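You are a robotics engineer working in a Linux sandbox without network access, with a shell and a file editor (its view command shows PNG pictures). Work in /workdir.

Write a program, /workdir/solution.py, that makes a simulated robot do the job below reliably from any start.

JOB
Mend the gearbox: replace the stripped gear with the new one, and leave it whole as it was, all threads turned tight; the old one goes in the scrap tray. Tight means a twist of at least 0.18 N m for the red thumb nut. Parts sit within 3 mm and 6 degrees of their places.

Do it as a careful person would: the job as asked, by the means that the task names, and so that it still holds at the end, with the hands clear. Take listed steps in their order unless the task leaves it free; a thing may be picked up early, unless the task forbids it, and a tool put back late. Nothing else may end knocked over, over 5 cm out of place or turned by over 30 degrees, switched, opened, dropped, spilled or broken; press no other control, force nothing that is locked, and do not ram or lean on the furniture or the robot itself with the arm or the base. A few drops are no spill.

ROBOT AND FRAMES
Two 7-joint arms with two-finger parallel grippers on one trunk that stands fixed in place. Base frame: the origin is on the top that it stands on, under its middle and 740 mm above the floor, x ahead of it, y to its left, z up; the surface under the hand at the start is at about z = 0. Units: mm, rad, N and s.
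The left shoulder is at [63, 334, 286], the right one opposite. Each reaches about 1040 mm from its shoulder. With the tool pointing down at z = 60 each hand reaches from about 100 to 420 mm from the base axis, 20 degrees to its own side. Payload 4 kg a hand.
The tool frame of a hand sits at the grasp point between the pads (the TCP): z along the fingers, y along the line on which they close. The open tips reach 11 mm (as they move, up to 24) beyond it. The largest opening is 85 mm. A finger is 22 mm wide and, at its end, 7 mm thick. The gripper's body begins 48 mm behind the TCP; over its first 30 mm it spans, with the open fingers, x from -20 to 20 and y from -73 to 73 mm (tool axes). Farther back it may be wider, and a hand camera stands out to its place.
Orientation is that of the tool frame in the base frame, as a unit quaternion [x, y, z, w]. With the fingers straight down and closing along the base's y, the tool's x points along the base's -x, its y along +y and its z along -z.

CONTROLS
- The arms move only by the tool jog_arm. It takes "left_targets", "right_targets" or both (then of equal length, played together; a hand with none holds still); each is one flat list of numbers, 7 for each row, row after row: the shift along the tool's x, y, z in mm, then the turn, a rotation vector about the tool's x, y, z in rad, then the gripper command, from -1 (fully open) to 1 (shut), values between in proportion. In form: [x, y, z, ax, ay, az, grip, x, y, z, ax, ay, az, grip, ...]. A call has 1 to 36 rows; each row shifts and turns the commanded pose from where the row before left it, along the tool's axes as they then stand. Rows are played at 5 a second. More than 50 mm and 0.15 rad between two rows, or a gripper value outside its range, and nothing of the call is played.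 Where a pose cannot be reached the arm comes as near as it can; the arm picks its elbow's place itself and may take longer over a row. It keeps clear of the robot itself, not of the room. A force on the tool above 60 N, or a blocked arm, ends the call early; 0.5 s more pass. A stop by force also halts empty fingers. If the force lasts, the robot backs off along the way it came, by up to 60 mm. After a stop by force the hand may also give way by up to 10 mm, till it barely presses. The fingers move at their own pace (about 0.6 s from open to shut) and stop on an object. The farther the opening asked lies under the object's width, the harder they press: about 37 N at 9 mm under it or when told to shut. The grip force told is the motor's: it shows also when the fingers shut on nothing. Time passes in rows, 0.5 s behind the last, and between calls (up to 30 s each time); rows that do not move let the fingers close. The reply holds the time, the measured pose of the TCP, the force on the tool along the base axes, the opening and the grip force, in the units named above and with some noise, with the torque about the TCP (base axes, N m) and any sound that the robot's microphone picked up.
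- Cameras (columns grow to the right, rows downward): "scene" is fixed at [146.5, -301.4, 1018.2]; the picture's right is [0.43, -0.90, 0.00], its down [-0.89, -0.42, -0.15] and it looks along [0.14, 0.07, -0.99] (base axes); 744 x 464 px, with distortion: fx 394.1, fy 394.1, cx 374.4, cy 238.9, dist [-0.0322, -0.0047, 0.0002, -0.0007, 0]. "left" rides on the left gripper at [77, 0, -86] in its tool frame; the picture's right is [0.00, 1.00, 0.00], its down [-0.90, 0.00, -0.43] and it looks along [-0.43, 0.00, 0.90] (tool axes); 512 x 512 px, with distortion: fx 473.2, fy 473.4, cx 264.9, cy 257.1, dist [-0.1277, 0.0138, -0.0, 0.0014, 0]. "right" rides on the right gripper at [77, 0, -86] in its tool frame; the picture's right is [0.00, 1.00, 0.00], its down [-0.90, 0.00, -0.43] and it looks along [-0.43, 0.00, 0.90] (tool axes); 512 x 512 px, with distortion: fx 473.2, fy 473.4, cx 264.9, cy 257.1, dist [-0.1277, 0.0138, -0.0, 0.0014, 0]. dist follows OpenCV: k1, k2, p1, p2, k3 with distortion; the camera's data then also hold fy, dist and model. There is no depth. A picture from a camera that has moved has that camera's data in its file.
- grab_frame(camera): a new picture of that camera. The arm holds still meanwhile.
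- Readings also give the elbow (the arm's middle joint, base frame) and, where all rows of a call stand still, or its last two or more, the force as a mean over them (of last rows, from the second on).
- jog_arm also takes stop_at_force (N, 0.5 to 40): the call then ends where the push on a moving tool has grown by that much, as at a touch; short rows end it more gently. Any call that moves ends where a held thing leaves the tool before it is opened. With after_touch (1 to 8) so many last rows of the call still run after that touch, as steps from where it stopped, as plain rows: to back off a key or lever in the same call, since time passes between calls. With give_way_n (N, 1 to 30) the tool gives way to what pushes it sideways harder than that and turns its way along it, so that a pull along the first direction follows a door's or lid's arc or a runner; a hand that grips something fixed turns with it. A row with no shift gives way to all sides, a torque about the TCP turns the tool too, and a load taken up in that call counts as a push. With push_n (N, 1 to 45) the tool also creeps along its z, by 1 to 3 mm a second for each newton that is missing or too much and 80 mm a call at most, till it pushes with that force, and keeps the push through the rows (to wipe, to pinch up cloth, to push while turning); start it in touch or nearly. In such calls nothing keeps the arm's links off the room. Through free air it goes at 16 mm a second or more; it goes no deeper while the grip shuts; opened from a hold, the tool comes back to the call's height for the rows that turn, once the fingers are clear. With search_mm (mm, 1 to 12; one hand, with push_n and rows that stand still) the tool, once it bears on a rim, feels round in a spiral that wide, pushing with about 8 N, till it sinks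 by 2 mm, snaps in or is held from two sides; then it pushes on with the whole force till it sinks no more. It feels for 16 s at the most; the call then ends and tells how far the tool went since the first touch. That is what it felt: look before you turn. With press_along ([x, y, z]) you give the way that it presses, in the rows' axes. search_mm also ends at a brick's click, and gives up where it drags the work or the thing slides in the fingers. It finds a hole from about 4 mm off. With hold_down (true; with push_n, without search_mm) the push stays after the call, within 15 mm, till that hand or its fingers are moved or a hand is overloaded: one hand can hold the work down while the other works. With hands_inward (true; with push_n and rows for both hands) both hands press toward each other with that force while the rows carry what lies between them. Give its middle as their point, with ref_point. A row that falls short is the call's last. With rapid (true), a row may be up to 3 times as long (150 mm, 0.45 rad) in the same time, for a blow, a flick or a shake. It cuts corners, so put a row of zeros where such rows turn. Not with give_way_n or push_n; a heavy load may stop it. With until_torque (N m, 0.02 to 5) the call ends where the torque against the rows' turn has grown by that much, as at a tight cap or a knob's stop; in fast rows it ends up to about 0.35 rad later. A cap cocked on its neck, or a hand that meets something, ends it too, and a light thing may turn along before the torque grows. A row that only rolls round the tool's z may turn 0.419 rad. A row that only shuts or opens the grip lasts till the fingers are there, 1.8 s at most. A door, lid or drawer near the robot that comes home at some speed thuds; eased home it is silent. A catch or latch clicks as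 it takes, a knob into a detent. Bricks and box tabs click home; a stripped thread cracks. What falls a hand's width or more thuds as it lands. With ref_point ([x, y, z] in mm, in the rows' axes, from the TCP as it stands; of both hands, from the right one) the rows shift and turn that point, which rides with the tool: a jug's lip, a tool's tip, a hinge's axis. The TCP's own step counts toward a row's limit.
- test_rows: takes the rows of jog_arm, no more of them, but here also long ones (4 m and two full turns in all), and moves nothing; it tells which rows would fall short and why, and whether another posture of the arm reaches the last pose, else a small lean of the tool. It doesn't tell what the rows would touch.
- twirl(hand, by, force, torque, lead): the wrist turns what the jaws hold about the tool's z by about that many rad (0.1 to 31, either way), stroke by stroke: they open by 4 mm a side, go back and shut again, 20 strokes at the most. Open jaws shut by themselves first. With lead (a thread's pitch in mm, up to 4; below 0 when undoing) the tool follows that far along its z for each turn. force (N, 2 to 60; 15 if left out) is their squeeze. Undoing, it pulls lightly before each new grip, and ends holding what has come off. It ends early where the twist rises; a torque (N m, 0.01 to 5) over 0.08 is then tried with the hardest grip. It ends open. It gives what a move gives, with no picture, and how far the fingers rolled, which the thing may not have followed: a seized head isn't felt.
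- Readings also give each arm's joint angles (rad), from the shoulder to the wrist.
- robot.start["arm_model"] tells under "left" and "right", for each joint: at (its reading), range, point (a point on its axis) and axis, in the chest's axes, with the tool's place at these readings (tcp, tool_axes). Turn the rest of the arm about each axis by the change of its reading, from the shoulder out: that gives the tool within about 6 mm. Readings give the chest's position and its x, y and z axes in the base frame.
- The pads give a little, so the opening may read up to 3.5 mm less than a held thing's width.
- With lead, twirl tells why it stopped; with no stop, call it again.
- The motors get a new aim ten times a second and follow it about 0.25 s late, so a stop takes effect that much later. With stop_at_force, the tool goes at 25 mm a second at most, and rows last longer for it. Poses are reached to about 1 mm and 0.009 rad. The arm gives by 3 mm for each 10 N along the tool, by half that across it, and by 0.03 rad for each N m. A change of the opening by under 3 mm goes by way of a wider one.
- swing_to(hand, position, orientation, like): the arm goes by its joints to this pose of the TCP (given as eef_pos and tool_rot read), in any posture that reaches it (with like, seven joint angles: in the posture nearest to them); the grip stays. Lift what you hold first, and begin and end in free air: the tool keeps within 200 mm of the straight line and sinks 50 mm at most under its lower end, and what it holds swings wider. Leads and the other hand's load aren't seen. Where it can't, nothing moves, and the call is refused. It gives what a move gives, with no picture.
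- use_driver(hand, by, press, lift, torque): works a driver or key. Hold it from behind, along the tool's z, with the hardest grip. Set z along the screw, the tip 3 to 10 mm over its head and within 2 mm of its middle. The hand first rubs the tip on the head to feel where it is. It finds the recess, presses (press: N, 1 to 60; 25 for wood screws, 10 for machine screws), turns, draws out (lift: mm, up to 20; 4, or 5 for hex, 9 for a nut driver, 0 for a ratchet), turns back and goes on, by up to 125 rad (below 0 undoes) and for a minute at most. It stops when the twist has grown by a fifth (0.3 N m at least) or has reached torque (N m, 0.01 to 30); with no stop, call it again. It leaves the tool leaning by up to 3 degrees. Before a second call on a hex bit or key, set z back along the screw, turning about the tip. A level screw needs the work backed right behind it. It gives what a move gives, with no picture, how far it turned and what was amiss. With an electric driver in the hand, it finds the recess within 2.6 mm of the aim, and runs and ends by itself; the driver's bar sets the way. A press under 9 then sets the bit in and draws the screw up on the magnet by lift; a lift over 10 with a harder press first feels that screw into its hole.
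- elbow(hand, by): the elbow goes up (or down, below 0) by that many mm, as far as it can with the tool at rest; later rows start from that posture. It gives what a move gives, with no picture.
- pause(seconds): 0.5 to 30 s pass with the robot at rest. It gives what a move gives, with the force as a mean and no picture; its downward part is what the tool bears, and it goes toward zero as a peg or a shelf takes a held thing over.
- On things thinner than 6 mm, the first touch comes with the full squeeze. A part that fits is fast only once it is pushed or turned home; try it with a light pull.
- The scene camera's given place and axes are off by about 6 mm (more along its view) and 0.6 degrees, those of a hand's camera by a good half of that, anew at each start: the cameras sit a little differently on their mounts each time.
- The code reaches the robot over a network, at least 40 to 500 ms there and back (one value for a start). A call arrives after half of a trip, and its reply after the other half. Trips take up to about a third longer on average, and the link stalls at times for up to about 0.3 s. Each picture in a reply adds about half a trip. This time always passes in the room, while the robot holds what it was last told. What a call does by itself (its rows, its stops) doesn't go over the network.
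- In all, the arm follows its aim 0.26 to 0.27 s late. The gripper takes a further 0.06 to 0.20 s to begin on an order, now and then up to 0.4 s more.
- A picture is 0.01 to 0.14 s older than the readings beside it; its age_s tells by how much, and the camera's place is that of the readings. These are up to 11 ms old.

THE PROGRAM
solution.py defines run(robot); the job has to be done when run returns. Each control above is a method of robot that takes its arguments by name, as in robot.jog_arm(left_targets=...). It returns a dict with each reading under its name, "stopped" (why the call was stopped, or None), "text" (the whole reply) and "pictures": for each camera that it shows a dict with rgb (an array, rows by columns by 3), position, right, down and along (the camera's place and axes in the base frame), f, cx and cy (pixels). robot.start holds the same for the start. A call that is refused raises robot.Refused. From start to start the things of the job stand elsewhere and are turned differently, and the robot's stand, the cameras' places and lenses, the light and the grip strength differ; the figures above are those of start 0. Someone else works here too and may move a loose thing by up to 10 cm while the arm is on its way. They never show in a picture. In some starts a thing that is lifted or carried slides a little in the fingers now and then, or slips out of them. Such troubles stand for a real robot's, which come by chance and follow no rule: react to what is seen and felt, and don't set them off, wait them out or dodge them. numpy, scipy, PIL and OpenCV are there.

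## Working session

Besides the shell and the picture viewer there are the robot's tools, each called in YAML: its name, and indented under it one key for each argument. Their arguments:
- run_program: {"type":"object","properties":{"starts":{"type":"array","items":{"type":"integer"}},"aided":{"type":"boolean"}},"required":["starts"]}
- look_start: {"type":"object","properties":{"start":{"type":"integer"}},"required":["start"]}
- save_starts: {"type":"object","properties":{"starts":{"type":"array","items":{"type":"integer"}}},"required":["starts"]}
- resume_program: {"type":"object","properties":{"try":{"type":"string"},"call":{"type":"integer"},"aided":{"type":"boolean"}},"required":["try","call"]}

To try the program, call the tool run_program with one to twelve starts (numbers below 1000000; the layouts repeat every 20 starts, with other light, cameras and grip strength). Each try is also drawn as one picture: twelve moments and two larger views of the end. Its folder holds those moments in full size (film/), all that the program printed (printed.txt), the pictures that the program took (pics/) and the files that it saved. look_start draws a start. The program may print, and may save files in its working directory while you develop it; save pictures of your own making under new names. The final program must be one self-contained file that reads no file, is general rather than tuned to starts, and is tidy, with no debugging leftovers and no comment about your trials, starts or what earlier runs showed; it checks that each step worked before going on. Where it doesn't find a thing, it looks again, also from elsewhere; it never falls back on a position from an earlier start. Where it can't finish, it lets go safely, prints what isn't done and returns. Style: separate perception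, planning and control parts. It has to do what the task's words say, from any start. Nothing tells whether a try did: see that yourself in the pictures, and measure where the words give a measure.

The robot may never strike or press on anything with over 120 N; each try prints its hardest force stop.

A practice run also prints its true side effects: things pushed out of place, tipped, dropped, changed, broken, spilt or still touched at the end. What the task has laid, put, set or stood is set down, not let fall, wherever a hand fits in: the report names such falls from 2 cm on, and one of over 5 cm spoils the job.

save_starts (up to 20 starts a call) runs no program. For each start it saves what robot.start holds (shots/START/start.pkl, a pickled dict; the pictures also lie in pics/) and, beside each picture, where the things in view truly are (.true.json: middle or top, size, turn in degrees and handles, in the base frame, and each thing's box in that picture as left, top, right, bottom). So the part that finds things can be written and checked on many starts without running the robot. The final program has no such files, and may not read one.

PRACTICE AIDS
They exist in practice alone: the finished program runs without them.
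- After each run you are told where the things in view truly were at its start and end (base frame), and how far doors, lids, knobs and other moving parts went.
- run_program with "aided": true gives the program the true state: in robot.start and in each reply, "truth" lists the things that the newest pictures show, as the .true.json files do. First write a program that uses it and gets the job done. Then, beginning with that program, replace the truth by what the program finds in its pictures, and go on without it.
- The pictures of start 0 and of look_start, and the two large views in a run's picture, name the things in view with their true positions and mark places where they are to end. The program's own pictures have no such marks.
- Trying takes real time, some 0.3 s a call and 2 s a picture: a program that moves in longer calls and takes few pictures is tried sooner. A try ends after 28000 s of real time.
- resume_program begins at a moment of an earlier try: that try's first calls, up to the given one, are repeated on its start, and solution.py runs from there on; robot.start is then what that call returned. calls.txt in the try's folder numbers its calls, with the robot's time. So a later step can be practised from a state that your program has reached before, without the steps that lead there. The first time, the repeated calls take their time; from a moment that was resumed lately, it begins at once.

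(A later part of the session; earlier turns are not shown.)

```bash
cd /workdir; cat src/20_planning.py
```

```text
# ======================================================================================================
# Planning
# ======================================================================================================

LEANS = (0.0, 0.12, -0.12, 0.24, -0.24, 0.35, -0.35)
MOST_ROLL = 2.6         # of the hand from the middle of its wrist's range
LEAST_BEND = 0.3        # a wrist that comes nearer to being straight throws the elbow aside
TRAVEL_FLOOR = 48.0     # loose things that stand where they are not expected are lower than this
LOW = 165.0             # a hand at this height carries any part over the gearbox
HIGH = 340.0            # a hand at this height is over everything on the table
SHELF = (185.0, 540.0)  # how far the shelf reaches out from the wall, and the height that stays under it
STEEPEST = (-0.9, 1.05)     # the leans between which a fallen part can be turned over
BERTH = 11.0            # that a travelling hand keeps from everything
LEAST_ROOM = 22.0       # round a part that is set down
THINNEST = 7.0          # fingers that shut farther than this hold nothing
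JAW_PLAY = 12.0         # the fingers come down round a part with so much to spare


class Arm:
    """What an arm can reach, judged by the distance from its shoulder to its wrist."""

    def __init__(self, model, chest):
        points = np.array(model["point"]) + chest
        self.upper, self.fore = np.linalg.norm(points[[3, 5]] - points[[1, 3]], axis=1)
        self.shoulder = np.array([*points[0, :2], points[1, 2]])
        self.tool = np.linalg.norm(points[5] - chest - model["tcp"])
        self.nearest, self.farthest = sorted(np.abs(self.upper + self.fore * np.exp(1j * np.array(model["range"][3]))))
        self.most_bend = model["range"][5][1]
        self.roll_sign = -np.sign(np.array(model["axis"][6]) @ np.array(model["tool_axes"][2]))

    def azimuth(self, point):
        return bearing(np.asarray(point[:2]) - self.shoulder[:2])

    def unwound(self, point, heading, joints=None):
        """The heading, give or take whole turns, that the wrist has with these joint angles, or else
        the one nearest to the middle of its range."""
        middle = self.azimuth(point) + (0 if joints is None else self.roll_sign * joints[6])
        return middle + wrap(heading - middle)

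    def polar(self, azimuth, radius, z, roll=0.0, lean=0.0):
        return np.array([*(self.shoulder[:2] + radius * direction(azimuth)), z, azimuth + roll, lean])

    def as_polar(self, stance):
        azimuth = self.azimuth(stance)
        return np.array([azimuth, np.linalg.norm(stance[:2] - self.shoulder[:2]), stance[2], stance[3] - azimuth, stance[4]])

    def forearm(self, stance):
        """The frame at the wrist whose x runs along the forearm, when the elbow is at its highest."""
        wrist = carried(tool_frame(stance), (0, 0, -self.tool))
        offset = wrist - self.shoulder
        distance = np.linalg.norm(offset)
        cosine = (distance ** 2 + self.fore ** 2 - self.upper ** 2) / (2 * distance * self.fore)
        return tool_frame((*wrist, bearing(offset), np.arcsin(offset[2] / distance) - np.arccos(np.clip(cosine, -1, 1))))

    def margin(self, stance):
        """How far the wrist is from the limits of its reach and of its bend; below 0 beyond them."""
        forearm = self.forearm(stance)
        offset = forearm[:3, 3] - self.shoulder
        distance = np.linalg.norm(offset)
        along, sideways, inward = tool_frame(stance)[:3, 2] @ forearm[:3, :3]
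        bend = min(self.most_bend - np.arccos(min(along, 1)), np.hypot(max(inward, 0), sideways) - LEAST_BEND)
        return min(distance - self.nearest, self.farthest - distance, np.hypot(*offset[:2]) - 130, 200 * bend)

    def swivel(self, stance, elbow):
        """By how much the elbow is turned aside from its highest place."""
        along = self.forearm(stance)[:3, 3] - self.shoulder
        aside = np.cross(UP, along)
        above = np.cross(along, aside) / np.linalg.norm(along)
        return np.arctan2((elbow - self.shoulder) @ aside, (elbow - self.shoulder) @ above)

    def links(self, stance, elbow=None):
        """The arm as spheres (x, y, z, radius). The elbow, at its highest unless given, has room to sway."""
        forearm = self.forearm(stance)
        elbow = carried(forearm, (-self.fore, 0, 0)) if elbow is None else elbow
        joints = np.column_stack([[self.shoulder, elbow, forearm[:3, 3], stance[:3]], (46, 85, 58, 58)])
        camera = [*carried(tool_frame(stance), HAND_CAMERA), 50]
        return np.vstack([*np.linspace(joints[:-1], joints[1:], 7)[1:], camera])[1:]


class Bench:
    """The table and all that is known to stand on it."""

    FAR = 40.0      # clearances are not told apart beyond this

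    def __init__(self, arms):
        self.map = TableMap()
        self.box = self.tray = None
        self.parts, self.strays = [], []
        self.pillars = [Solid(upright(*foot), HIGH, 56) for foot in [(0, 0)] + [arm.shoulder[:2] for arm in arms]]

    def set_box(self, box):
        """Notes where the gearbox stands, with all its parts in it but the new gear."""
        self.box = box
        seats = [(NUT, (*stud, NUT_SEAT)) for stud in STUDS] + list(SEATS.items())
        self.parts = [Part(kind, box @ upright(*seat), box @ upright(*seat)) for kind, seat in seats]
        self.part(NEW_GEAR).pose, self.part(NEW_GEAR).place = None, "lost"
        self.map.leave_out(Solid(box, 0, half=(106, 82)), 24)

    def set_tray(self, tray):
        self.tray = tray
        self.map.leave_out(Solid(tray, 0, half=(TRAY[0] / 2, TRAY[1] / 2)), 24)

    def part(self, kind):
        return next(part for part in self.parts if part.kind is kind)

    def is_vacant(self, point, without):
        """Whether no other part is known to be at a point."""
        return all(solid.distance(point) > 0 for part in self.parts if part is not without and part.pose is not None
                   for solid in part.kind.solids(part.pose))

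    def solids(self, without=None):
        solids = self.pillars + self.strays
        solids += [] if self.box is None else housing_solids(self.box)
        solids += [] if self.tray is None else tray_solids(self.tray)
        for part in self.parts:
            if part is not without and part.place == "lost" and part.pose is not None:
                solids += [Solid(self.box, STUD_TOP + part.kind.height, half=(105, 50))]     # it may be perched there
            elif part is not without and part.place not in ("hand", "lost"):
                solids += part.kind.solids(part.pose)
        return solids

    def to_furniture(self, points):
        """How far points are from the wall and from the shelf on it."""
        wall = self.map.to_wall(points)
        return np.minimum(wall, np.hypot(np.maximum(wall - SHELF[0], 0), np.maximum(SHELF[1] - points[..., 2], 0)))

    def clearance(self, frames, spheres, without=None, floor=-np.inf):
        """For each frame, how near spheres that ride with it come to anything."""
        frames = np.asarray(frames)
        points = np.einsum("fij,sj->fsi", frames[:, :3, :3], spheres[:, :3]) + frames[:, None, :3, 3]
        radii = np.broadcast_to(spheres[:, 3], points.shape[:2])
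        gaps = np.min([self.map.distance(points), points[..., 2] - floor, self.to_furniture(points)], axis=0) - radii
        for solid in self.solids(without):
            reach = radii + self.FAR
            near = points[..., 2] - reach < solid.pose[2, 3] + solid.top
            near &= np.abs(points[..., :2] - solid.pose[:2, 3]).max(axis=-1) < reach + solid.radius + np.hypot(*solid.half)
            gaps[near] = np.minimum(gaps[near], solid.distance(points[near]) - radii[near])
        return np.minimum(gaps.min(axis=1), self.FAR)

    def room_around(self, points, without=None):
        """How far points of the table are from the nearest thing."""
        solids = self.solids(without) + ([] if self.tray is None else [Solid(self.tray, 0, 20, (45, 35))])
        return np.min([self.map.room_around(points, 0)] + [solid.flat_distance(points) for solid in solids], axis=0)


@dataclass
class Option:
    """A stance to work at, how far the hand must be able to rise from it, and what speaks against it."""
    stance: np.ndarray
    rise: float
    cost: float = 0.0
    width: float = None         # of a fallen part between the fingers
    turn_to: float = None       # the lean at which that is to be set down

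    @property
    def hover(self):
        return raised(self.stance, self.rise)


def rated(bench, arm, options, opening, without=None, least=1.0):
    """The options that the arm reaches and that leave the hand room, the best first."""
    options = [option for option in options if abs(arm.as_polar(option.stance)[3]) <= MOST_ROLL
               and min(arm.margin(option.stance), arm.margin(raised(option.hover, 20))) > 6]
    if not options:
        return []
    gaps = bench.clearance([tool_frame(option.stance) for option in options], hand_spheres(opening), without)
    for option, gap in zip(options, gaps):
        cramped = max(0.0, 25 - min(arm.margin(option.stance), arm.margin(option.hover)))
        option.cost += (12 / (max(gap, 0) + 2) + 6 * abs(option.stance[4]) + cramped / 20
                        + 0.15 * arm.as_polar(option.stance)[3] ** 2)
    return sorted((option for option, gap in zip(options, gaps) if gap >= least), key=lambda option: option.cost)


def nearest(options, former):
    """Of options that were worked out anew, the one whose heading is nearest to that of a former one."""
    if not options:
        raise Retry("the hand has no room there")
    return min(options, key=lambda option: abs(option.stance[3] - former.stance[3]))


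def grip_stance(kind, pose, heading, lean):
    """The stance that holds an upright part by the ends of the fingers."""
    tips = kind.grip_height + 11 * abs(np.sin(lean))
    pad = min(kind.height - tips, 14) / 2
    return stance_with((0, 0, finger_reach(kind.grip_width) - pad), carried(pose, (0, 0, tips + pad)), heading, lean)


def rise_from(kind, pose):
    """How far a part is lifted from where it stands before it travels."""
    return (STUD_TOP + 14 if pose[2, 3] > 15 else TRAVEL_FLOOR + 14) - pose[2, 3] + (8 if kind in (NUT, COVER) else 0)


def grip_headings(kind, pose):
    """The pads lie on two teeth each of a pinion, and along the cover's short or long sides."""
    if kind.pinion:
        return yaw_of(pose) + (np.arange(PINION_TEETH) + 0.5) * TURN / PINION_TEETH
    if kind is COVER:
        return yaw_of(pose) + np.array([1, 3]) * TURN / 4
    return yaw_of(pose) + np.arange(16) * TURN / 16


def grips(bench, arm, part, pose, leans=LEANS):
    """The ways to hold the part when it stands at this pose."""
    kind = part.kind
    options = [Option(grip_stance(kind, pose, arm.unwound(pose[:3, 3], heading), lean), rise_from(kind, pose))
               for lean in leans for heading in grip_headings(kind, pose)]
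    return rated(bench, arm, options, kind.grip_width + JAW_PLAY, part)


def lowest_at(lean, points):
    """The height, from the TCP, of the lowest of points that ride with a hand at this lean."""
    return carried(tool_frame((0, 0, 0, 0, lean)), points)[:, 2].min()


def righting(kind, lean, tilt):
    """The lean at which to set down a fallen part, held at this lean and tilted by so much towards the
    heading, and a cost: upright if that can be reached, else on its side, else only in a better place."""
    best = np.clip(lean + tilt, *STEEPEST)
    left = abs(lean + tilt - best)
    if left < (1.2 if kind.teeth else STANDING):
        return best, 8 * left
    if abs(tilt) > 1.9 and left < np.pi / 2:
        return lean + tilt - np.copysign(np.pi / 2, tilt), 12
    return lean, 24


def side_grips(bench, arm, part):
    """The ways to hold a fallen part by its widest tier. Where the fingers close across its axis, leaning
    the hand turns it towards upright; any other grip only serves to take it to a better place."""
    kind, pose = part.kind, part.pose
    middle, body = carried(pose, (0, 0, np.mean(max(kind.tiers)[1:]))), carried(pose, kind.rims(12))
    found = []
    for heading in arm.unwound(middle, bearing(pose[:2, 2]) + np.arange(12) * TURN / 12):
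        closing = direction(heading + TURN / 4)
        width = 2 * np.abs((body - middle)[:, :2] @ closing).max()
        fingers, options = np.vstack(finger_bodies(width, 0)), []
        tilt = np.arctan2(pose[:2, 2] @ direction(heading), pose[2, 2])
        tilts = [tilt, tilt - np.copysign(np.pi if kind.reversible else TURN, tilt)]
        for lean, across in product(np.arange(STEEPEST[0], STEEPEST[1] + 0.01, 0.15), (-8, -4, 0, 4, 8)):
            turn_to, cost = min((righting(kind, lean, tilt) for tilt in tilts), key=lambda way: way[1])
            if abs(pose[:2, 2] @ closing) > STANDING:
                turn_to, cost = lean, 28
            ways = []
            for depth in (3, 5, 7, 10):
                stance = stance_with((across, 0, finger_reach(width) - depth), middle, heading, lean)
                held = carried(np.linalg.inv(tool_frame(stance)), body)
                drop = max(lowest_at(turn_to, held) - lowest_at(turn_to, fingers), 0)
                if stance[2] + lowest_at(lean, fingers) > 1.5 and drop < 12:
                    ways.append(Option(stance, 75, cost + drop / 2 + abs(across) / 6 + abs(depth - 7) / 6, width, turn_to))
            options += sorted(ways, key=lambda option: option.cost)[:1]
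        found += rated(bench, arm, options, width + JAW_PLAY, part)[:8]
    return sorted(found, key=lambda option: option.cost)


def stance_holding(arm, hold, pose):
    """The stance that brings a held part to an upright pose."""
    heading = yaw_of(pose) - yaw_of(tool_frame((0, 0, 0, 0, hold.lean)) @ hold.pose)
    return stance_with(hold.pose[:3, 3], pose[:3, 3], arm.unwound(pose[:3, 3], heading), hold.lean)


def meshed_seat(bench, part):
    """A part's seat; a gear's is turned so that its wheel meshes with the pinion that drives it.
    A gear's yaw is that of a tooth of its pinion and of a gap in its wheel."""
    driver = {GREEN_GEAR: NEW_GEAR, ORANGE_GEAR: GREEN_GEAR}.get(part.kind)
    if driver is None:
        return part.seat
    turned = wrap(yaw_of(bench.part(driver).pose) - yaw_of(bench.box), TURN / PINION_TEETH)
    return part.seat @ upright(0, 0, 0, -turned * PINION_TEETH / part.kind.teeth)


def placings(bench, arm, hold):
    """The ways to put a held part on its seat."""
    kind, seat = hold.part.kind, meshed_seat(bench, hold.part)
    count = 1 if kind is COVER else kind.teeth or 16
    options = [Option(stance_holding(arm, hold, seat @ upright(0, 0, 0, i * TURN / count)), rise_from(kind, seat))
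               for i in range(count)]
    return rated(bench, arm, options, hold.width + JAW_PLAY, hold.part)


def jiggle(arm, hold, pose):
    """Stances that move a held part in small circles about a pose, and rock it."""
    rock = 0.14 if hold.part.kind.teeth else 0.012
    return [stance_holding(arm, hold, pose @ upright(*0.9 * np.sin(np.pi * share) * direction(4 * TURN * share), 0,
                                                     rock * np.sin(1.5 * TURN * share)))
            for share in np.arange(1, 33) / 32]


def settings(bench, arm, hold, lean, spot):
    """The ways to bring a held part down on a spot (x, y, z) with the hand at this lean."""
    kind = hold.part.kind
    lowest = lowest_at(lean, np.vstack([carried(hold.pose, kind.rims(12)), *finger_bodies(hold.width, 0)]))
    options = []
    for roll in np.arange(-5, 6) * 0.5:
        stance = stance_with(kind.middle(hold.pose), spot, arm.azimuth(spot) + roll, lean)
        top_outward = (tool_frame(stance) @ hold.pose)[:2, 2] @ direction(arm.azimuth(spot))
        options.append(Option(at_height(stance, spot[2] - lowest), rise_from(kind, rigid(spot)), 4 * max(top_outward, 0)))
    return rated(bench, arm, options, hold.width + JAW_PLAY, hold.part)


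def free_spots(bench, arms, part):
    """Points of the table with room for the part, those that are roomy and handy for the arms first."""
    spots = bench.map.cells[::3, ::3].reshape(-1, 2)
    room = bench.room_around(spots, part) - (PLATE[1] / 2 if part.kind is COVER else part.kind.radius)
    cost = (np.linalg.norm(spots - bench.box[:2, 3], axis=1) + 3 * np.maximum(0, 65 - room) + 6 * np.maximum(0, 45 - room)
            + 2 * np.maximum(0, 150 - bench.map.room_around(spots, 100))
            + 3 * np.maximum(0, arms[0].shoulder[0] + 110 - spots[:, 0])
            + 2 * np.maximum(0, SHELF[0] + 60 - bench.map.to_wall(spots)))
    usable = room > LEAST_ROOM
    for arm in arms:
        radius = np.linalg.norm(spots - arm.shoulder[:2], axis=1)
        cost += 2 * np.maximum(0, np.abs(radius - 460) - 130) + 6 * np.maximum(0, np.abs(radius - 460) - 200)
        usable &= radius < arm.farthest
    return [np.append(spots[i], 0) for i in np.argsort(cost) if usable[i]]


def parkings(bench, arms, hold, lean, accept=None):
    """Ways for the first of the arms to set a held part down on free table, at one spot after another."""
    rim, given = carried(hold.pose, hold.part.kind.spheres()[:, :3]), []
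    for spot in free_spots(bench, arms, hold.part)[:400]:
        if any(np.linalg.norm(spot - other) < 60 for other in given):
            continue
        options = settings(bench, arms[0], hold, lean, spot)
        if options and hold.part.kind is COVER:
            rims = np.array([carried(tool_frame(option.stance), rim) for option in options])
            options = [option for option, gaps in zip(options, bench.room_around(rims, hold.part)) if gaps.min() > 30]
        if options and (accept is None or accept(rigid(spot))):
            given.append(spot)
            yield from options[:2]


def sweep(arm, *stances):
    """Close stances on the way that swings the arm round its shoulder from each stance to the next."""
    way = []
    for start, end in zip(stances, stances[1:]):
        first, last = arm.as_polar(start), arm.as_polar(end)
        length = np.hypot(np.linalg.norm((last - first)[1:3]), (last[0] - first[0]) * max(first[1], last[1]))
        count = int(max(length / 40, (abs(end[3] - start[3]) + abs(end[4] - start[4])) / 0.13)) + 1
        way += [arm.polar(*(first + (last - first) * (i + 1) / count)) for i in range(count)]
    return way


class Router:
    """Finds ways through the air for a hand and its load, past the things on the bench and the other arm."""

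    def __init__(self, bench, arm, spheres, other_links):
        self.bench, self.arm, self.spheres, self.other_links = bench, arm, spheres, other_links

    def room(self, stances, **options):
        return self.bench.clearance([tool_frame(stance) for stance in stances], self.spheres, **options)

    def elbow_room(self, stances):
        """For each stance, how near the arm comes to the other arm or to the furniture."""
        links, other = np.array([self.arm.links(stance) for stance in stances]), self.other_links
        apart = (np.linalg.norm(links[:, :, None, :3] - other[:, :3], axis=-1) - other[:, 3]).min(axis=2)
        return (np.minimum(apart, self.bench.to_furniture(links[..., :3])) - links[..., 3]).min(axis=1)

    def easing(self, stance):
        """The stance, and those that take a steep lean out of the hand on the spot as far as it has room."""
        way = [stance] + between(stance, [*stance[:4], np.clip(stance[4], min(LEANS), max(LEANS))], 1, 0.13)
        free = (self.room(way[1:]) > 2) & [self.arm.margin(step) > 2 for step in way[1:]] & (abs(stance[4]) > 0.4)
        return way[:1 + np.cumprod(free).sum()]

    def routes(self, start, goal, ceiling, roundabout):
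        """Routes from start to goal, the lowest first; roundabout ones too if so told. Each is a way up and
        a way across and down. They keep a berth from everything, except near an end that has no such room."""
        arm, berth = self.arm, BERTH if roundabout else 2 * BERTH
        out, back = self.easing(start), self.easing(goal)
        elbow_room = self.elbow_room(out + back)
        least_elbow_room, least_margin = min(0, elbow_room[:len(out)].min() - 5), min(2, arm.margin(start) - 2)
        lowest = min(start[2], goal[2])
        for z in np.arange(lowest, max(start[2], goal[2], ceiling) + 25, 25) if elbow_room.min() > least_elbow_room else ():
            first, last = (at_height(end, max(end[2], z)) for end in (out[-1], back[-1]))
            if z > lowest and min(arm.margin(first), arm.margin(last)) < least_margin:
                continue
            ends = self.room([raised(end, by) for end in (first, last) for by in (0, 30, 60)])
            least = np.clip(ends.reshape(2, 3).max(axis=1) - 2, 2, berth)
            if (ends[::3] <= least).any():
                continue
            for stops in chain([[]], detours(arm, first, last) if roundabout else []):
                way = sweep(arm, first, *stops, last)
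                growth = 2 * np.arange(len(way))
                need = np.minimum(least[0] + growth, least[1] + growth[::-1]).clip(max=berth)
                if (all(arm.margin(stance) > least_margin for stance in way)
                        and (self.room(way, floor=TRAVEL_FLOOR) > need).all()
                        and self.elbow_room(way).min() > least_elbow_room):
                    yield out[1:] + [first], [first, *way, last, *back[::-1]]
                    break


def detours(arm, first, last):
    """Lists of stops on the way from one stance to another."""
    ends = np.array([arm.as_polar(first), arm.as_polar(last)])
    ends[:, 2] = ends[:, 2].max()
    middle = ends.mean(axis=0)
    for radius in sorted(range(260, 700, 60), key=lambda radius: abs(radius - middle[1])):
        yield [arm.polar(middle[0], radius, *middle[2:])]
        yield [arm.polar(end[0], radius, *end[2:]) for end in ends]
    for azimuth, radius in product((middle[0], *ends[:, 0]), (450, 340, 560)):
        yield [arm.polar(azimuth, radius, *end[2:]) for end in ends]
    for aside, azimuth in product((0.3, -0.3, 0.6, -0.6), ends[:, 0]):
        yield [arm.polar(azimuth + aside, *end[1:]) for end in ends]


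def viewpoints(bench, arm, target, distance, rolls):
    """For each roll, a stance from which the camera looks down at the target, if the arm has one."""
    stances = []
    for roll in rolls:
        options = [Option(stance_with(HAND_CAMERA + (distance + more) * np.array([-0.33, 0, 0.944]), target,
                                      arm.azimuth(target) + roll, lean), 0, more / 30)
                   for lean in (0.0, 0.2, -0.2, 0.35, -0.35) for more in (0, 40, 80)]
        stances += [option.stance for option in rated(bench, arm, options, OPEN, least=2 * BERTH)[:1]]
    return stances


def lookouts(bench, arm):
    """Points spread over the arm's own side of the table that it can look at from high up."""
    points = np.array([arm.polar(azimuth, radius, 0)[:3] for radius, step in ((300, 0.8), (540, -0.45), (780, 0.32))
                       for azimuth in np.arange(-1.9, 1.91, abs(step))[::int(np.sign(step))]])
    bare = bench.map.cells[bench.map.height == 0]
    points = points[points[:, 1] * np.sign(arm.shoulder[1]) > -100]
    return [point for point in points if (np.linalg.norm(bare - point[:2], axis=1) < 100).any()]


def resting_stances(bench, arm, present, other, busy):
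    """Stances high up that keep an arm away from the other as that works at the busy points, the best first."""
    stances = np.array([arm.polar(azimuth, radius, HIGH) for azimuth in np.arange(-20, 21) * 0.1
                        for radius in (300, 380, 460)])
    stances = stances[bench.map.to_wall(stances) > SHELF[0] + 70]
    shares = np.linspace(0, 1, 6)[:, None, None]
    own, others = (who.shoulder[:2] + shares * (np.asarray(ends)[:, :2] - who.shoulder[:2])
                   for who, ends in ((arm, stances), (other, busy)))
    gaps = np.linalg.norm(own[:, :, None] - others.reshape(-1, 2), axis=-1).min(axis=2)
    cost = np.maximum(0, 420 - gaps).sum(axis=0) + 0.2 * np.linalg.norm(stances[:, :3] - present[:3], axis=1)
    return stances[np.argsort(cost)]


def nut_stance(nut, heading, lean, turned=0.0):
    """The stance that holds a nut on its stud when it is undone by this angle."""
    height = NUT_SEAT + np.clip(turned, 0, THREAD + TURN) / TURN * PITCH
    return grip_stance(NUT, upright(*nut.seat[:2, 3], height), heading, lean)


def arc(start, end, lean):
    """Headings from start to end, start left out, a row apart; a leaning hand turns more slowly."""
    return np.linspace(start, end, int(abs(end - start) / (0.4 if lean == 0 else 0.135)) + 2)[1:]


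def turning_span(bench, arm, nut, lean):
    """The widest span of headings through which a hand at this lean can turn a nut."""
    headings = arm.azimuth(nut.seat[:3, 3]) + np.linspace(-2.2, 2.2, 23)
    stances = [nut_stance(nut, heading, lean) for heading in headings]
    free = bench.clearance([tool_frame(stance) for stance in stances], hand_spheres(NUT.grip_width + JAW_PLAY), nut) > 2
    free &= [min(arm.margin(stance), arm.margin(raised(stance, 50))) > 6 for stance in stances]
    runs = [(first, last) for first, last in combinations(range(len(headings)), 2) if free[first:last + 1].all()]
    return headings[list(max(runs, key=lambda run: run[1] - run[0], default=(11, 11)))]


def nut_lean(bench, arm, nut):
    """The lean with which a nut is best turned."""
    return max(LEANS, key=lambda lean: np.ptp(turning_span(bench, arm, nut, lean)) * (1.6 if lean == 0 else 1 - abs(lean)))


def tray_spots(tray):
    return carried(tray, [(x, y, TRAY_FLOOR) for x, y in ((0, 0), (18, 0), (-18, 0), (0, 10), (0, -10))])


def leans_for(bench, arm, part, pose):
    """The leans with which an arm can hold the part at a pose."""
    return {option.stance[4] for option in grips(bench, arm, part, pose)}


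def leans_at_goal(bench, arm, part, goal):
    if goal == "tray":
        return set().union(*(leans_for(bench, arm, part, rigid(spot)) for spot in tray_spots(bench.tray)[:3]))
    if goal == "seat":
        return {nut_lean(bench, arm, part)} if part.kind is NUT else leans_for(bench, arm, part, part.seat)
    return set(LEANS)
```

```bash
cd /workdir; cat src/30_control.py
```

```text
# ======================================================================================================
# Control
# ======================================================================================================

class Hand:
    """One arm: keeps track of the pose it was told, and plays stances as rows."""

    ROWS_PER_CALL = 36
    SHIFT, TURN_STEP, ROLL_STEP = 45.0, 0.14, 0.41

    def __init__(self, robot, side):
        self.robot, self.side = robot, side
        self.arm = Arm(robot.start["arm_model"][side], robot.start["chest position"])
        self.pose = self.force = self.moment = self.width = self.joints = self.elbow = None     # as last read
        self.aim = self.stance = None                                                           # as last told
        self.opening = OPEN
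        self.hold = self.stopped = None
        self._read(robot.start)
        self._take_up(0.0)
        self.camera = Camera(np.linalg.inv(self.pose) @ camera_pose(robot.start["pictures"][side]))

    def _read(self, reply):
        def reading(name):
            return np.array(reply[f"{self.side}_{name}"], float)

        self.pose = rigid(reading("eef_pos"), Rotation.from_quat(reading("tool_rot")).as_rotvec())
        self.force, self.moment, self.width = reading("ft_force"), reading("moment"), float(reading("gripper_width"))
        self.joints, self.elbow = reading("joint angles"), reading("elbow")

    def _take_up(self, lean):
        """Goes on from the measured pose, after the arm has ended elsewhere than it was told."""
        self.aim = self.pose.copy()
        measured = np.arctan2(self.pose[2, 0], -self.pose[2, 2])
        heading = self.arm.unwound(self.pose[:2, 3], bearing(self.pose[:2, 1]) + TURN / 4, self.joints)
        self.stance = np.array([*self.pose[:3, 3], heading, lean if abs(measured - lean) < 0.02 else measured])

    @staticmethod
    def _rows(aim, steps, long_rows=False):
        """The rows for steps (stance, opening), rounded as the robot rounds them, and the aim after each."""
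        rows, aims = [], []
        for stance, opening in steps:
            step = np.linalg.inv(aim) @ tool_frame(stance)
            shift, turn = step[:3, 3], Rotation.from_matrix(step[:3, :3]).as_rotvec()
            if not long_rows and abs(turn[2]) > 0.145 and np.hypot(*turn[:2]) < 0.02:
                turn[:2] = shift[:2] = 0
            elif not long_rows:
                turn *= 0.148 / max(np.linalg.norm(turn), 0.148)
            shift, turn = shift.round(1), turn.round(3)
            aim = aim @ rigid(shift, turn)
            rows += [*shift.tolist(), *turn.tolist(), round(1 - 2 * float(opening) / OPEN, 3)]
            aims.append(aim)
        return rows, aims

    def _miss(self, aim):
        """How far the hand is from an aim, where 1 is more than its give and play can account for."""
        off = np.linalg.inv(aim) @ self.pose
        return np.hypot(np.linalg.norm(off[:3, 3]) / 7, Rotation.from_matrix(off[:3, :3]).magnitude() / 0.06)

    def _play_call(self, steps, options):
        before = self.aim
        rows, aims = self._rows(before, steps)
        try:
            reply = self.robot.jog_arm(**{f"{self.side}_targets": rows}, **options)
        except self.robot.Refused as refusal:
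            raise Retry(f"a move of the {self.side} arm was refused: {refusal}") from refusal
        self._read(reply)
        self.stopped = reply["stopped"]
        last = int(np.argmin([self._miss(aim) for aim in aims])) if self.stopped else len(steps) - 1
        self.aim, self.stance, self.opening = aims[last], np.array(steps[last][0]), steps[last][1]
        if self.stopped and "row's line" in self.stopped:
            way = aims[-1][:3, 3] - before[:3, 3]
            shift = way * (way @ (self.pose[:3, 3] - self.aim[:3, 3])) / max(way @ way, 1e-9)
            self.aim, self.stance = rigid(shift) @ self.aim, self.stance + [*shift, 0, 0]
            return False
        if not self.stopped and self._miss(self.aim) > 1:
            self.settle()
        if self.stopped or self._miss(self.aim) > 1 or "push_n" in options:
            self._take_up(self.stance[4])
            return False
        return True

    def play(self, steps, **options):
        """Plays steps (stance, opening). Tells whether all were played, with no stop and none falling short."""
        off = np.abs(self.aim[:3] - tool_frame(self.stance)[:3]).max(axis=0)
        if off @ (50, 50, 50, 1) > 0.3:
            steps = [(self.stance, self.opening)] * (1 + int(12 * off[:3].max())) + steps
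        played = all(self._play_call(steps[first:first + self.ROWS_PER_CALL], options)
                     for first in range(0, len(steps), self.ROWS_PER_CALL))
        if self.hold and self.opening == 0 and not self.holding:
            raise Retry(f"the {self.hold.part.name} is not in the fingers")
        return played

    def steps(self, path, opening=None, shift=SHIFT, start=None):
        start, stances = self.stance if start is None else start, []
        for end in path:
            on_the_spot = start[4] == end[4] == 0 and np.allclose(start[:3], end[:3], rtol=0, atol=(0.01, 0.01, 1))
            stances += between(start, end, shift, self.ROLL_STEP if on_the_spot else self.TURN_STEP)
            start = end
        return [(stance, self.opening if opening is None else opening) for stance in stances]

    def move(self, *path, shift=SHIFT, **options):
        return self.play(self.steps(path, shift=shift), **options)

    def travel(self, up, across, opening=None):
        """Follows a route in legs. Turning the hand takes the elbow aside, so that is lifted before each."""
        steps = self.steps(up) + self.steps(across, opening, start=up[-1])
        turns = np.diff([self.arm.as_polar(stance)[3:] for stance in [self.stance] + [step[0] for step in steps]], axis=0)
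        legs = np.cumsum(np.abs(turns) @ (1, 4)) // 2.4
        for leg in np.unique(legs):
            self.lift_elbow()
            if not self.play([step for step, number in zip(steps, legs) if number == leg]):
                return False
        return True

    def feel_to(self, stance, force, step=4.0):
        """Goes to the stance unless the hand meets something first; tells whether it got there."""
        return self.move(stance, shift=step, stop_at_force=force)

    def press(self, path, force, **options):
        """Follows the stances while it pushes down with this force."""
        self.move(*path, push_n=force, press_along=(-self.aim[2, :3]).round(3).tolist(), **options)

    def pause(self):
        self._read(self.robot.pause(seconds=0.5))

    def settle(self):
        """Waits till the hand has stopped creeping."""
        for _ in range(5):
            before = self.pose
            self.pause()
            if np.linalg.norm((self.pose - before)[:3, 3]) < 0.4:
                break

    def align(self, stance):
        """Goes to a stance in free air and takes out what the arm misses it by."""
        if not self.move(stance):
            raise Retry(f"the {self.side} hand did not get in line: {self.stopped}")
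        for _ in range(3):
            self.settle()
            miss = (self.pose - tool_frame(stance))[:3]
            if np.linalg.norm(miss[:2] @ (0, 0, 25, 1)) < 0.4 and np.abs(miss[:, :3]).max() < 0.006 and abs(miss[2, 3]) < 1:
                break
            self.aim = rigid(-0.2 * miss[:, 3]) @ self.pose
            self.play([])

    def set_opening(self, opening):
        self.play([(self.stance, opening)])

    def twist(self, point):
        """The torque that the hand holds against about the vertical through a point, as a mean of two readings."""
        def reading():
            return self.moment[2] + np.cross(self.pose[:3, 3] - point, self.force)[2] / 1000

        first = reading()
        self.pause()
        return (first + reading()) / 2

    def can_follow(self, path):
        """Asks the robot whether the arm can follow the stances from where it is."""
        thinned = path[:1] + path[1:-3:len(path) // 20 + 2] + path[1:][-3:]
        stances = [stance for start, end in zip([self.stance] + thinned, thinned) for stance in between(start, end, 1000, 0.9)]
        rows, _ = self._rows(self.aim, [(stance, self.opening) for stance in stances], long_rows=True)
        try:
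            return "every row is in reach" in self.robot.test_rows(**{f"{self.side}_targets": rows})["text"]
        except self.robot.Refused:
            return False

    def lift_elbow(self):
        """Brings the elbow back up if it is turned aside."""
        if abs(self.arm.swivel(self.stance, self.elbow)) > 0.3:
            try:
                self._read(self.robot.elbow(hand=self.side, by=300))
            except self.robot.Refused:
                return
            self._take_up(self.stance[4])

    def look(self):
        self.settle()
        picture = self.robot.grab_frame(camera=self.side)["pictures"][self.side]
        return View(picture, self.camera, self.pose, self.width)

    def spheres(self, opening=None):
        """The hand and its load."""
        if self.hold is None:
            return hand_spheres(self.opening if opening is None else opening)
        load = self.hold.part.kind.spheres()
        return np.vstack([hand_spheres(self.hold.width), np.column_stack([carried(self.hold.pose, load[:, :3]), load[:, 3]])])

    @property
    def load_pose(self):
        return self.pose @ self.hold.pose

    @property
    def holding(self):
        return self.hold is not None and self.opening == 0 and self.width > THINNEST
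```

```bash
cd /workdir; sed -n 1,330p src/40_job.py
```

```text
class Mover:
    """Takes the hands about the bench. The first hand is the one that works on the gearbox."""

    def __init__(self, robot):
        self.hands = [Hand(robot, side) for side in ("left", "right")]
        self.bench = Bench([hand.arm for hand in self.hands])

    def ways(self, hand, options, spheres):
        """Options with a route to each. A load is kept low, even if that takes it round about."""
        other = self.other(hand)
        router = Router(self.bench, hand.arm, spheres, other.arm.links(other.stance, other.elbow))
        kinds = [(LOW, True)] * (hand.hold is not None) + [(HIGH, False), (HIGH, True)]
        for (ceiling, roundabout), some in zip(kinds, tee(options, len(kinds))):
            for option in islice(some, 6 if ceiling == LOW else 30):
                for route in islice(router.routes(hand.stance, option.hover, ceiling, roundabout), 2):
                    yield option, route

    def try_to_go(self, hand, options, opening=OPEN):
        """Takes the hand over the first of the options that the robot confirms. Gives that one, or None."""
        opening = None if hand.hold else opening
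        hand.lift_elbow()
        for option, (up, across) in self.ways(hand, options, hand.spheres(opening)):
            if hand.can_follow(up + across[1:] + [option.stance]):
                if hand.travel(up, across, opening):
                    return option
                stopped = hand.stopped
                hand.lift_elbow()
                if stopped:
                    raise Retry(f"the {hand.side} arm was stopped on its way: {stopped}")
                break
        return None

    def go(self, hand, options, opening=OPEN):
        option = self.try_to_go(hand, options, opening)
        if option is None:
            self.make_way(hand, self.bench.box[:3, 3])
            self.rest(hand, self.bench.box[:3, 3])
            raise Retry(f"the {hand.side} hand found no way")
        return option

    def other(self, hand):
        return self.hands[hand is self.hands[0]]

    def rest(self, hand, *busy):
        """Takes a hand high up, out of the way of the other as that works at the busy points."""
        other = self.other(hand)
        stances = resting_stances(self.bench, hand.arm, hand.stance, other.arm, [other.stance[:3], *busy])
        if len(stances) and np.linalg.norm(stances[0][:3] - hand.stance[:3]) > 50:
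            with suppress(Retry) if hand.hold is None else nullcontext():
                self.try_to_go(hand, (Option(stance, 0) for stance in stances))

    def make_way(self, hand, *points):
        self.rest(self.other(hand), *points)


# ======================================================================================================
# The job
# ======================================================================================================

class Scout:
    """Takes the cameras round to find things."""

    ROLLS = (-2.2, -1.1, 0.0, 1.1, 2.2)

    def __init__(self, robot, mover):
        self.robot, self.mover = robot, mover
        self.hands, self.bench = mover.hands, mover.bench
        self.scene_camera = Camera()
        self.surveying = True

    def noted(self, view):
        """Maps a view of the survey. Later ones are left out: from ever more sides they'd cut under what leans."""
        if self.surveying:
            self.bench.map.carve(view)
        return view

    def scene(self):
        return self.noted(View(self.robot.grab_frame(camera="scene")["pictures"]["scene"], self.scene_camera))

    def panorama(self, hand):
        """Rolls the hand round, high over the table, and looks every way."""
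        azimuth, radius, _, roll, _ = hand.arm.as_polar(hand.stance)
        radius, views = np.clip(radius, 330, 420), []
        for turned in np.copysign(1, roll) * np.linspace(2.5, -2.5, 6):
            hand.move(hand.arm.polar(azimuth, radius, HIGH, turned))
            views.append(self.noted(hand.look()))
        hand.move(hand.arm.polar(azimuth, radius, HIGH))
        hand.lift_elbow()
        return views

    def views_of(self, hand, target, distance, rolls):
        """Looks at a point from as many of the rolls as the arm can reach."""
        for roll in rolls:
            for stance in viewpoints(self.bench, hand.arm, target, distance, [roll]):
                self.mover.make_way(hand, target)
                if self.mover.try_to_go(hand, [Option(stance, 0)]):
                    yield self.noted(hand.look())

    def close_views(self, point):
        """Views of a point from several sides, from as close as the hands can come."""
        views = []
        for distance, hand in product((170, 300), self.hands):
            views += self.views_of(hand, point, distance, self.ROLLS if len(views) < 3 else ())
        return views

    def roam(self, *points):
        """Views from high up: round the points first, then of all the table that a camera can see."""
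        for point in points:
            yield from islice((view for hand in self.hands for view in self.views_of(hand, point, 330, (0, -2, 2))), 3)
        for hand in self.hands:
            for point in lookouts(self.bench, hand.arm):
                yield from islice(self.views_of(hand, point, 380, (0, 2.3, -2.3)), 1)
            yield self.scene()

    def look_for(self, what, finder, views, *points):
        """What the finder makes of the views, with more views taken till it finds something."""
        more = self.roam(*points)
        while (found := finder(views)) is None:
            views.append(next(more, None))
            if views[-1] is None:
                raise Stuck(f"the {what} was not found")
        return found

    def survey(self):
        bench, hands = self.bench, self.hands
        views = [self.scene()] + self.panorama(hands[0]) + self.panorama(hands[1])
        bench.set_box(self.look_for("gearbox", find_gearbox, views))
        tops = carried(bench.box, NUT_TOPS)
        hands.sort(key=lambda hand: np.abs(np.linalg.norm(tops[:, :2] - hand.arm.shoulder[:2], axis=1) - 500).max())
        self.mover.make_way(hands[0], tops[2])
        views.append(self.scene())
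        box = self.measure_gearbox(hands[0], views)
        if box is None:
            raise Retry("the gearbox could not be measured")
        bench.set_box(box)
        self.measure_gearbox(hands[1], views)
        bench.set_tray(self.look_for("scrap tray", find_tray, views))
        self.find_new_gear(views)
        self.surveying = False

    def measure_gearbox(self, hand, views):
        """Looks at the nuts from many sides, which tells how the camera sits and where the gearbox is."""
        box, first = self.bench.box, hand is self.hands[0]
        close = list(self.views_of(hand, carried(box, (0, 0, 80)), 270, self.ROLLS))
        for turn, top in enumerate(carried(box, NUT_TOPS) if first else ()):
            close += self.views_of(hand, top, 160, (1.9, 0.6, -0.6, -1.9)[::(-1) ** turn])
        views += close
        own = [view for view in views if view.camera is hand.camera]
        box = calibrate(hand.camera, close if first else own, box, box_is_exact=not first)
        for view in own:
            self.noted(view)
        return box

    def clues(self, part, views):
        """The points at which the views may show the part, each once; those amid other things come last."""
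        solids, given, doubtful = self.bench.solids(part), [], []

        def fresh(points):
            for point in points:
                if all(np.linalg.norm(point - other) > 20 for other in given):
                    given.append(point)
                    yield point

        def support(point):
            return np.sum(np.linalg.norm(np.array(doubtful) - point, axis=1) < 25)

        for view in views:
            seen = sightings(view, part.kind, solids)
            doubtful += [point for point, _ in seen]
            yield from fresh(point for point, bare in seen if bare > 0.55 or part.kind.colour in VIVID)
        yield from islice(fresh(sorted(doubtful, key=support, reverse=True)), 4)

    def find_new_gear(self, views):
        gear = self.bench.part(NEW_GEAR)
        sharpest = sorted(views, key=lambda view: (not view.camera.calibrated, view.eye[2]))
        for point in self.clues(gear, chain(sharpest, self.roam())):
            pose = locate(self.close_views(point), NEW_GEAR, point, self.bench.solids(gear))
            if pose is not None and stands_on_table(pose):
                gear.pose, gear.place = pose, "table"
                self.bench.map.leave_out(Solid(pose, 0, NEW_GEAR.radius), 20)
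                return
        raise Stuck("the new gear was not found")

    def guesses(self, part):
        """Poses at which a lost part seems to be: on its own shaft if it was near that, else wherever it
        shows. Last comes its seat, where the fingers can tell what the camera can't."""
        kind, solids, last = part.kind, self.bench.solids(part), part.pose[:3, 3] * (1, 1, 0)
        if np.linalg.norm(last[:2] - part.seat[:2, 3]) < 120:
            yield find_on_axis(self.close_views(kind.middle(part.seat)), part, solids)
        for point in self.clues(part, self.roam(last, self.bench.box[:3, 3])):
            yield locate(self.close_views(point), kind, point, solids)
        yield part.seat

    def find(self, part):
        for pose in self.guesses(part):
            if (pose is not None and self.bench.is_vacant(part.kind.middle(pose), part)
                    and all(np.linalg.norm(pose[:3, 3] - point) > 8 for point in part.not_at)):
                part.pose, part.place = pose, "table" if stands_on_table(pose) else "astray"
                return
        part.not_at.clear()
        part.setbacks += 2
        raise Retry(f"the {part.name} was not found")

    def sight(self, hand, part, reach):
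        """Measures a standing part anew; one that should be on the table or in the tray must show."""
        pose = recognise(hand.look(), part.kind, part.pose, reach, self.bench.solids(part))
        if pose is not None:
            part.pose = pose
        elif part.place in ("table", "tray"):
            part.place = "lost"
            raise Retry(f"the {part.name} is not where it was")

    def find_tray_again(self):
        self.bench.set_tray(self.look_for("scrap tray", find_tray, [], self.bench.tray[:3, 3]))


class Handler:
    """Picks parts up, sets them down and puts them in."""

    def __init__(self, mover, scout):
        self.mover, self.scout, self.bench = mover, scout, mover.bench

    def pick_up(self, hand, part, leans):
        """Grasps a standing part, with a look from high over it and one from close by, and lifts it."""
        kind = part.kind
        option = self.mover.go(hand, grips(self.bench, hand.arm, part, part.pose, leans), kind.grip_width + JAW_PLAY)
        for reach in (14, 4) if part.place == "table" else (3,):
            self.scout.sight(hand, part, reach)
            option = nearest(grips(self.bench, hand.arm, part, part.pose, [option.stance[4]]), option)
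            hand.move(at_height(option.stance, hand.stance[2]), raised(option.stance, kind.height + 15))
        on_table = part.place == "table"
        self.close_on(hand, part, option, kind.grip_width, kind.height - kind.grip_height + 6)
        seen = self.see_hold(hand) if on_table else None
        if seen is not None:
            hand.hold.pose, hand.hold.seen = seen, True
        self.lift(hand, option.hover)

    def close_on(self, hand, part, option, width, above):
        hand.align(raised(option.stance, above))
        arrived = hand.feel_to(option.stance, 5)
        if arrived:
            hand.set_opening(0)
        if not arrived or not 0.9 * width - 1.5 < hand.width < width + 2.5:
            part.not_at += [part.pose[:3, 3]] if part.place == "astray" else []
            part.place = "seat" if part.place == "seat" else "lost"
            hand.set_opening(width + JAW_PLAY)
            hand.move(option.hover)
            raise Retry(f"the fingers did not get hold of the {part.name}")
        hand.hold = Hold(part, np.linalg.inv(hand.pose) @ part.pose, width, option.stance[4])
        hand.hold.pose[1, 3] = 0
        part.place, part.not_at = "hand", []

    @staticmethod
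    def lift(hand, stance):
        if not hand.feel_to(stance, 14):
            raise Retry(f"the {hand.hold.part.name} did not come up: {hand.stopped}")

    @staticmethod
    def see_hold(hand):
        """The load's pose in the tool frame as the camera shows it, or None."""
        view, kind = hand.look(), hand.hold.part.kind
        pose = measure(view, kind, hand.load_pose, 4, least=0.45 if kind is COVER else 0.62)
        return None if pose is None else np.linalg.inv(hand.pose) @ pose

    def check_hold(self, hand):
        """Makes sure that the load has not slid in the fingers."""
        hold, seen = hand.hold, self.see_hold(hand)
        if seen is not None:
            change = np.linalg.inv(hold.pose) @ seen
            turned = abs(yaw_of(change)) if hold.part.kind is COVER else 0
            if hold.seen and hold.part.setbacks < 3 and (np.linalg.norm(change[:3, 3]) > 1.2 or turned > 0.035):
                raise Retry(f"the {hold.part.name} slid in the fingers")
            hold.pose = seen

    @staticmethod
    def let_go(hand, place, rise_to):
        hold, pose = hand.hold, hand.load_pose
        part, hand.hold = hold.part, None
        floors = {"table": 0, "tray": TRAY_FLOOR, "seat": part.seat[2, 3]}
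        if place in floors and tilt_of(pose) < STANDING:
            part.pose, part.place = upright(*pose[:2, 3], floors[place], yaw_of(pose)), place
        else:
            part.pose, part.place = pose, "lost"
        hand.set_opening(hold.width + JAW_PLAY)
        hand.move(raised(hand.stance, 10), at_height(hand.stance, max(rise_to, hand.stance[2] + 10)))

    def set_down(self, hand, option, place):
        """Lowers the load from over its spot till it touches, lets go, and sees that it stands there."""
        part = hand.hold.part
        hand.move(raised(option.stance, 45 if place == "tray" else 35))
        if hand.feel_to(raised(option.stance, 5), 4):
            hand.feel_to(raised(option.stance, -7), 2.5, step=0.7)
        if hand.stance[2] > option.stance[2] + 11:
            if place == "table":
                self.bench.strays.append(Solid(upright(*hand.load_pose[:2, 3]), TRAVEL_FLOOR, part.kind.radius))
            hand.move(option.hover)
            raise Retry(f"something is in the way of the {part.name}")
        self.let_go(hand, place, option.hover[2])
        if part.place != "lost":
            self.scout.sight(hand, part, 8)

    def park(self, hand, lean, arms=(), accept=None):
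        """Sets the load down on free table that is handy for this and any further arms."""
        options = parkings(self.bench, [hand.arm, *arms], hand.hold, lean, accept)
        self.set_down(hand, self.mover.go(hand, options), "table")

    def go_to_tray(self, hand):
        self.mover.make_way(hand, self.bench.tray[:3, 3])
        return self.mover.go(hand, (option for spot in tray_spots(self.bench.tray) for option in
                                    settings(self.bench, hand.arm, hand.hold, hand.hold.lean, spot)[:4]))

    def scrap(self, hand):
        """Lays the load in the tray; before and after, it sees that the tray is still there."""
        part, option = hand.hold.part, self.go_to_tray(hand)
        if not shows_tray(hand.look(), self.bench.tray):
            self.scout.find_tray_again()
            option = self.go_to_tray(hand)
        self.set_down(hand, option, "tray")
        if not shows_tray(hand.look(), self.bench.tray):
            self.scout.find_tray_again()
            if Solid(self.bench.tray, 0, half=(TRAY[0] / 2, TRAY[1] / 2)).flat_distance(part.pose[:3, 3]) > -25:
                part.place = "lost"

    def put_aside(self, hand):
        """Frees a hand after a step went wrong: parks what it still holds, if that comes away."""
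        lowest = carried(hand.load_pose, hand.hold.part.kind.rims(12))[:, 2].min()
        clear = raised(hand.stance, max(STUD_TOP + 14 - lowest, 1))
        if hand.holding and (hand.feel_to(clear, 20) or not hand.stopped):
```

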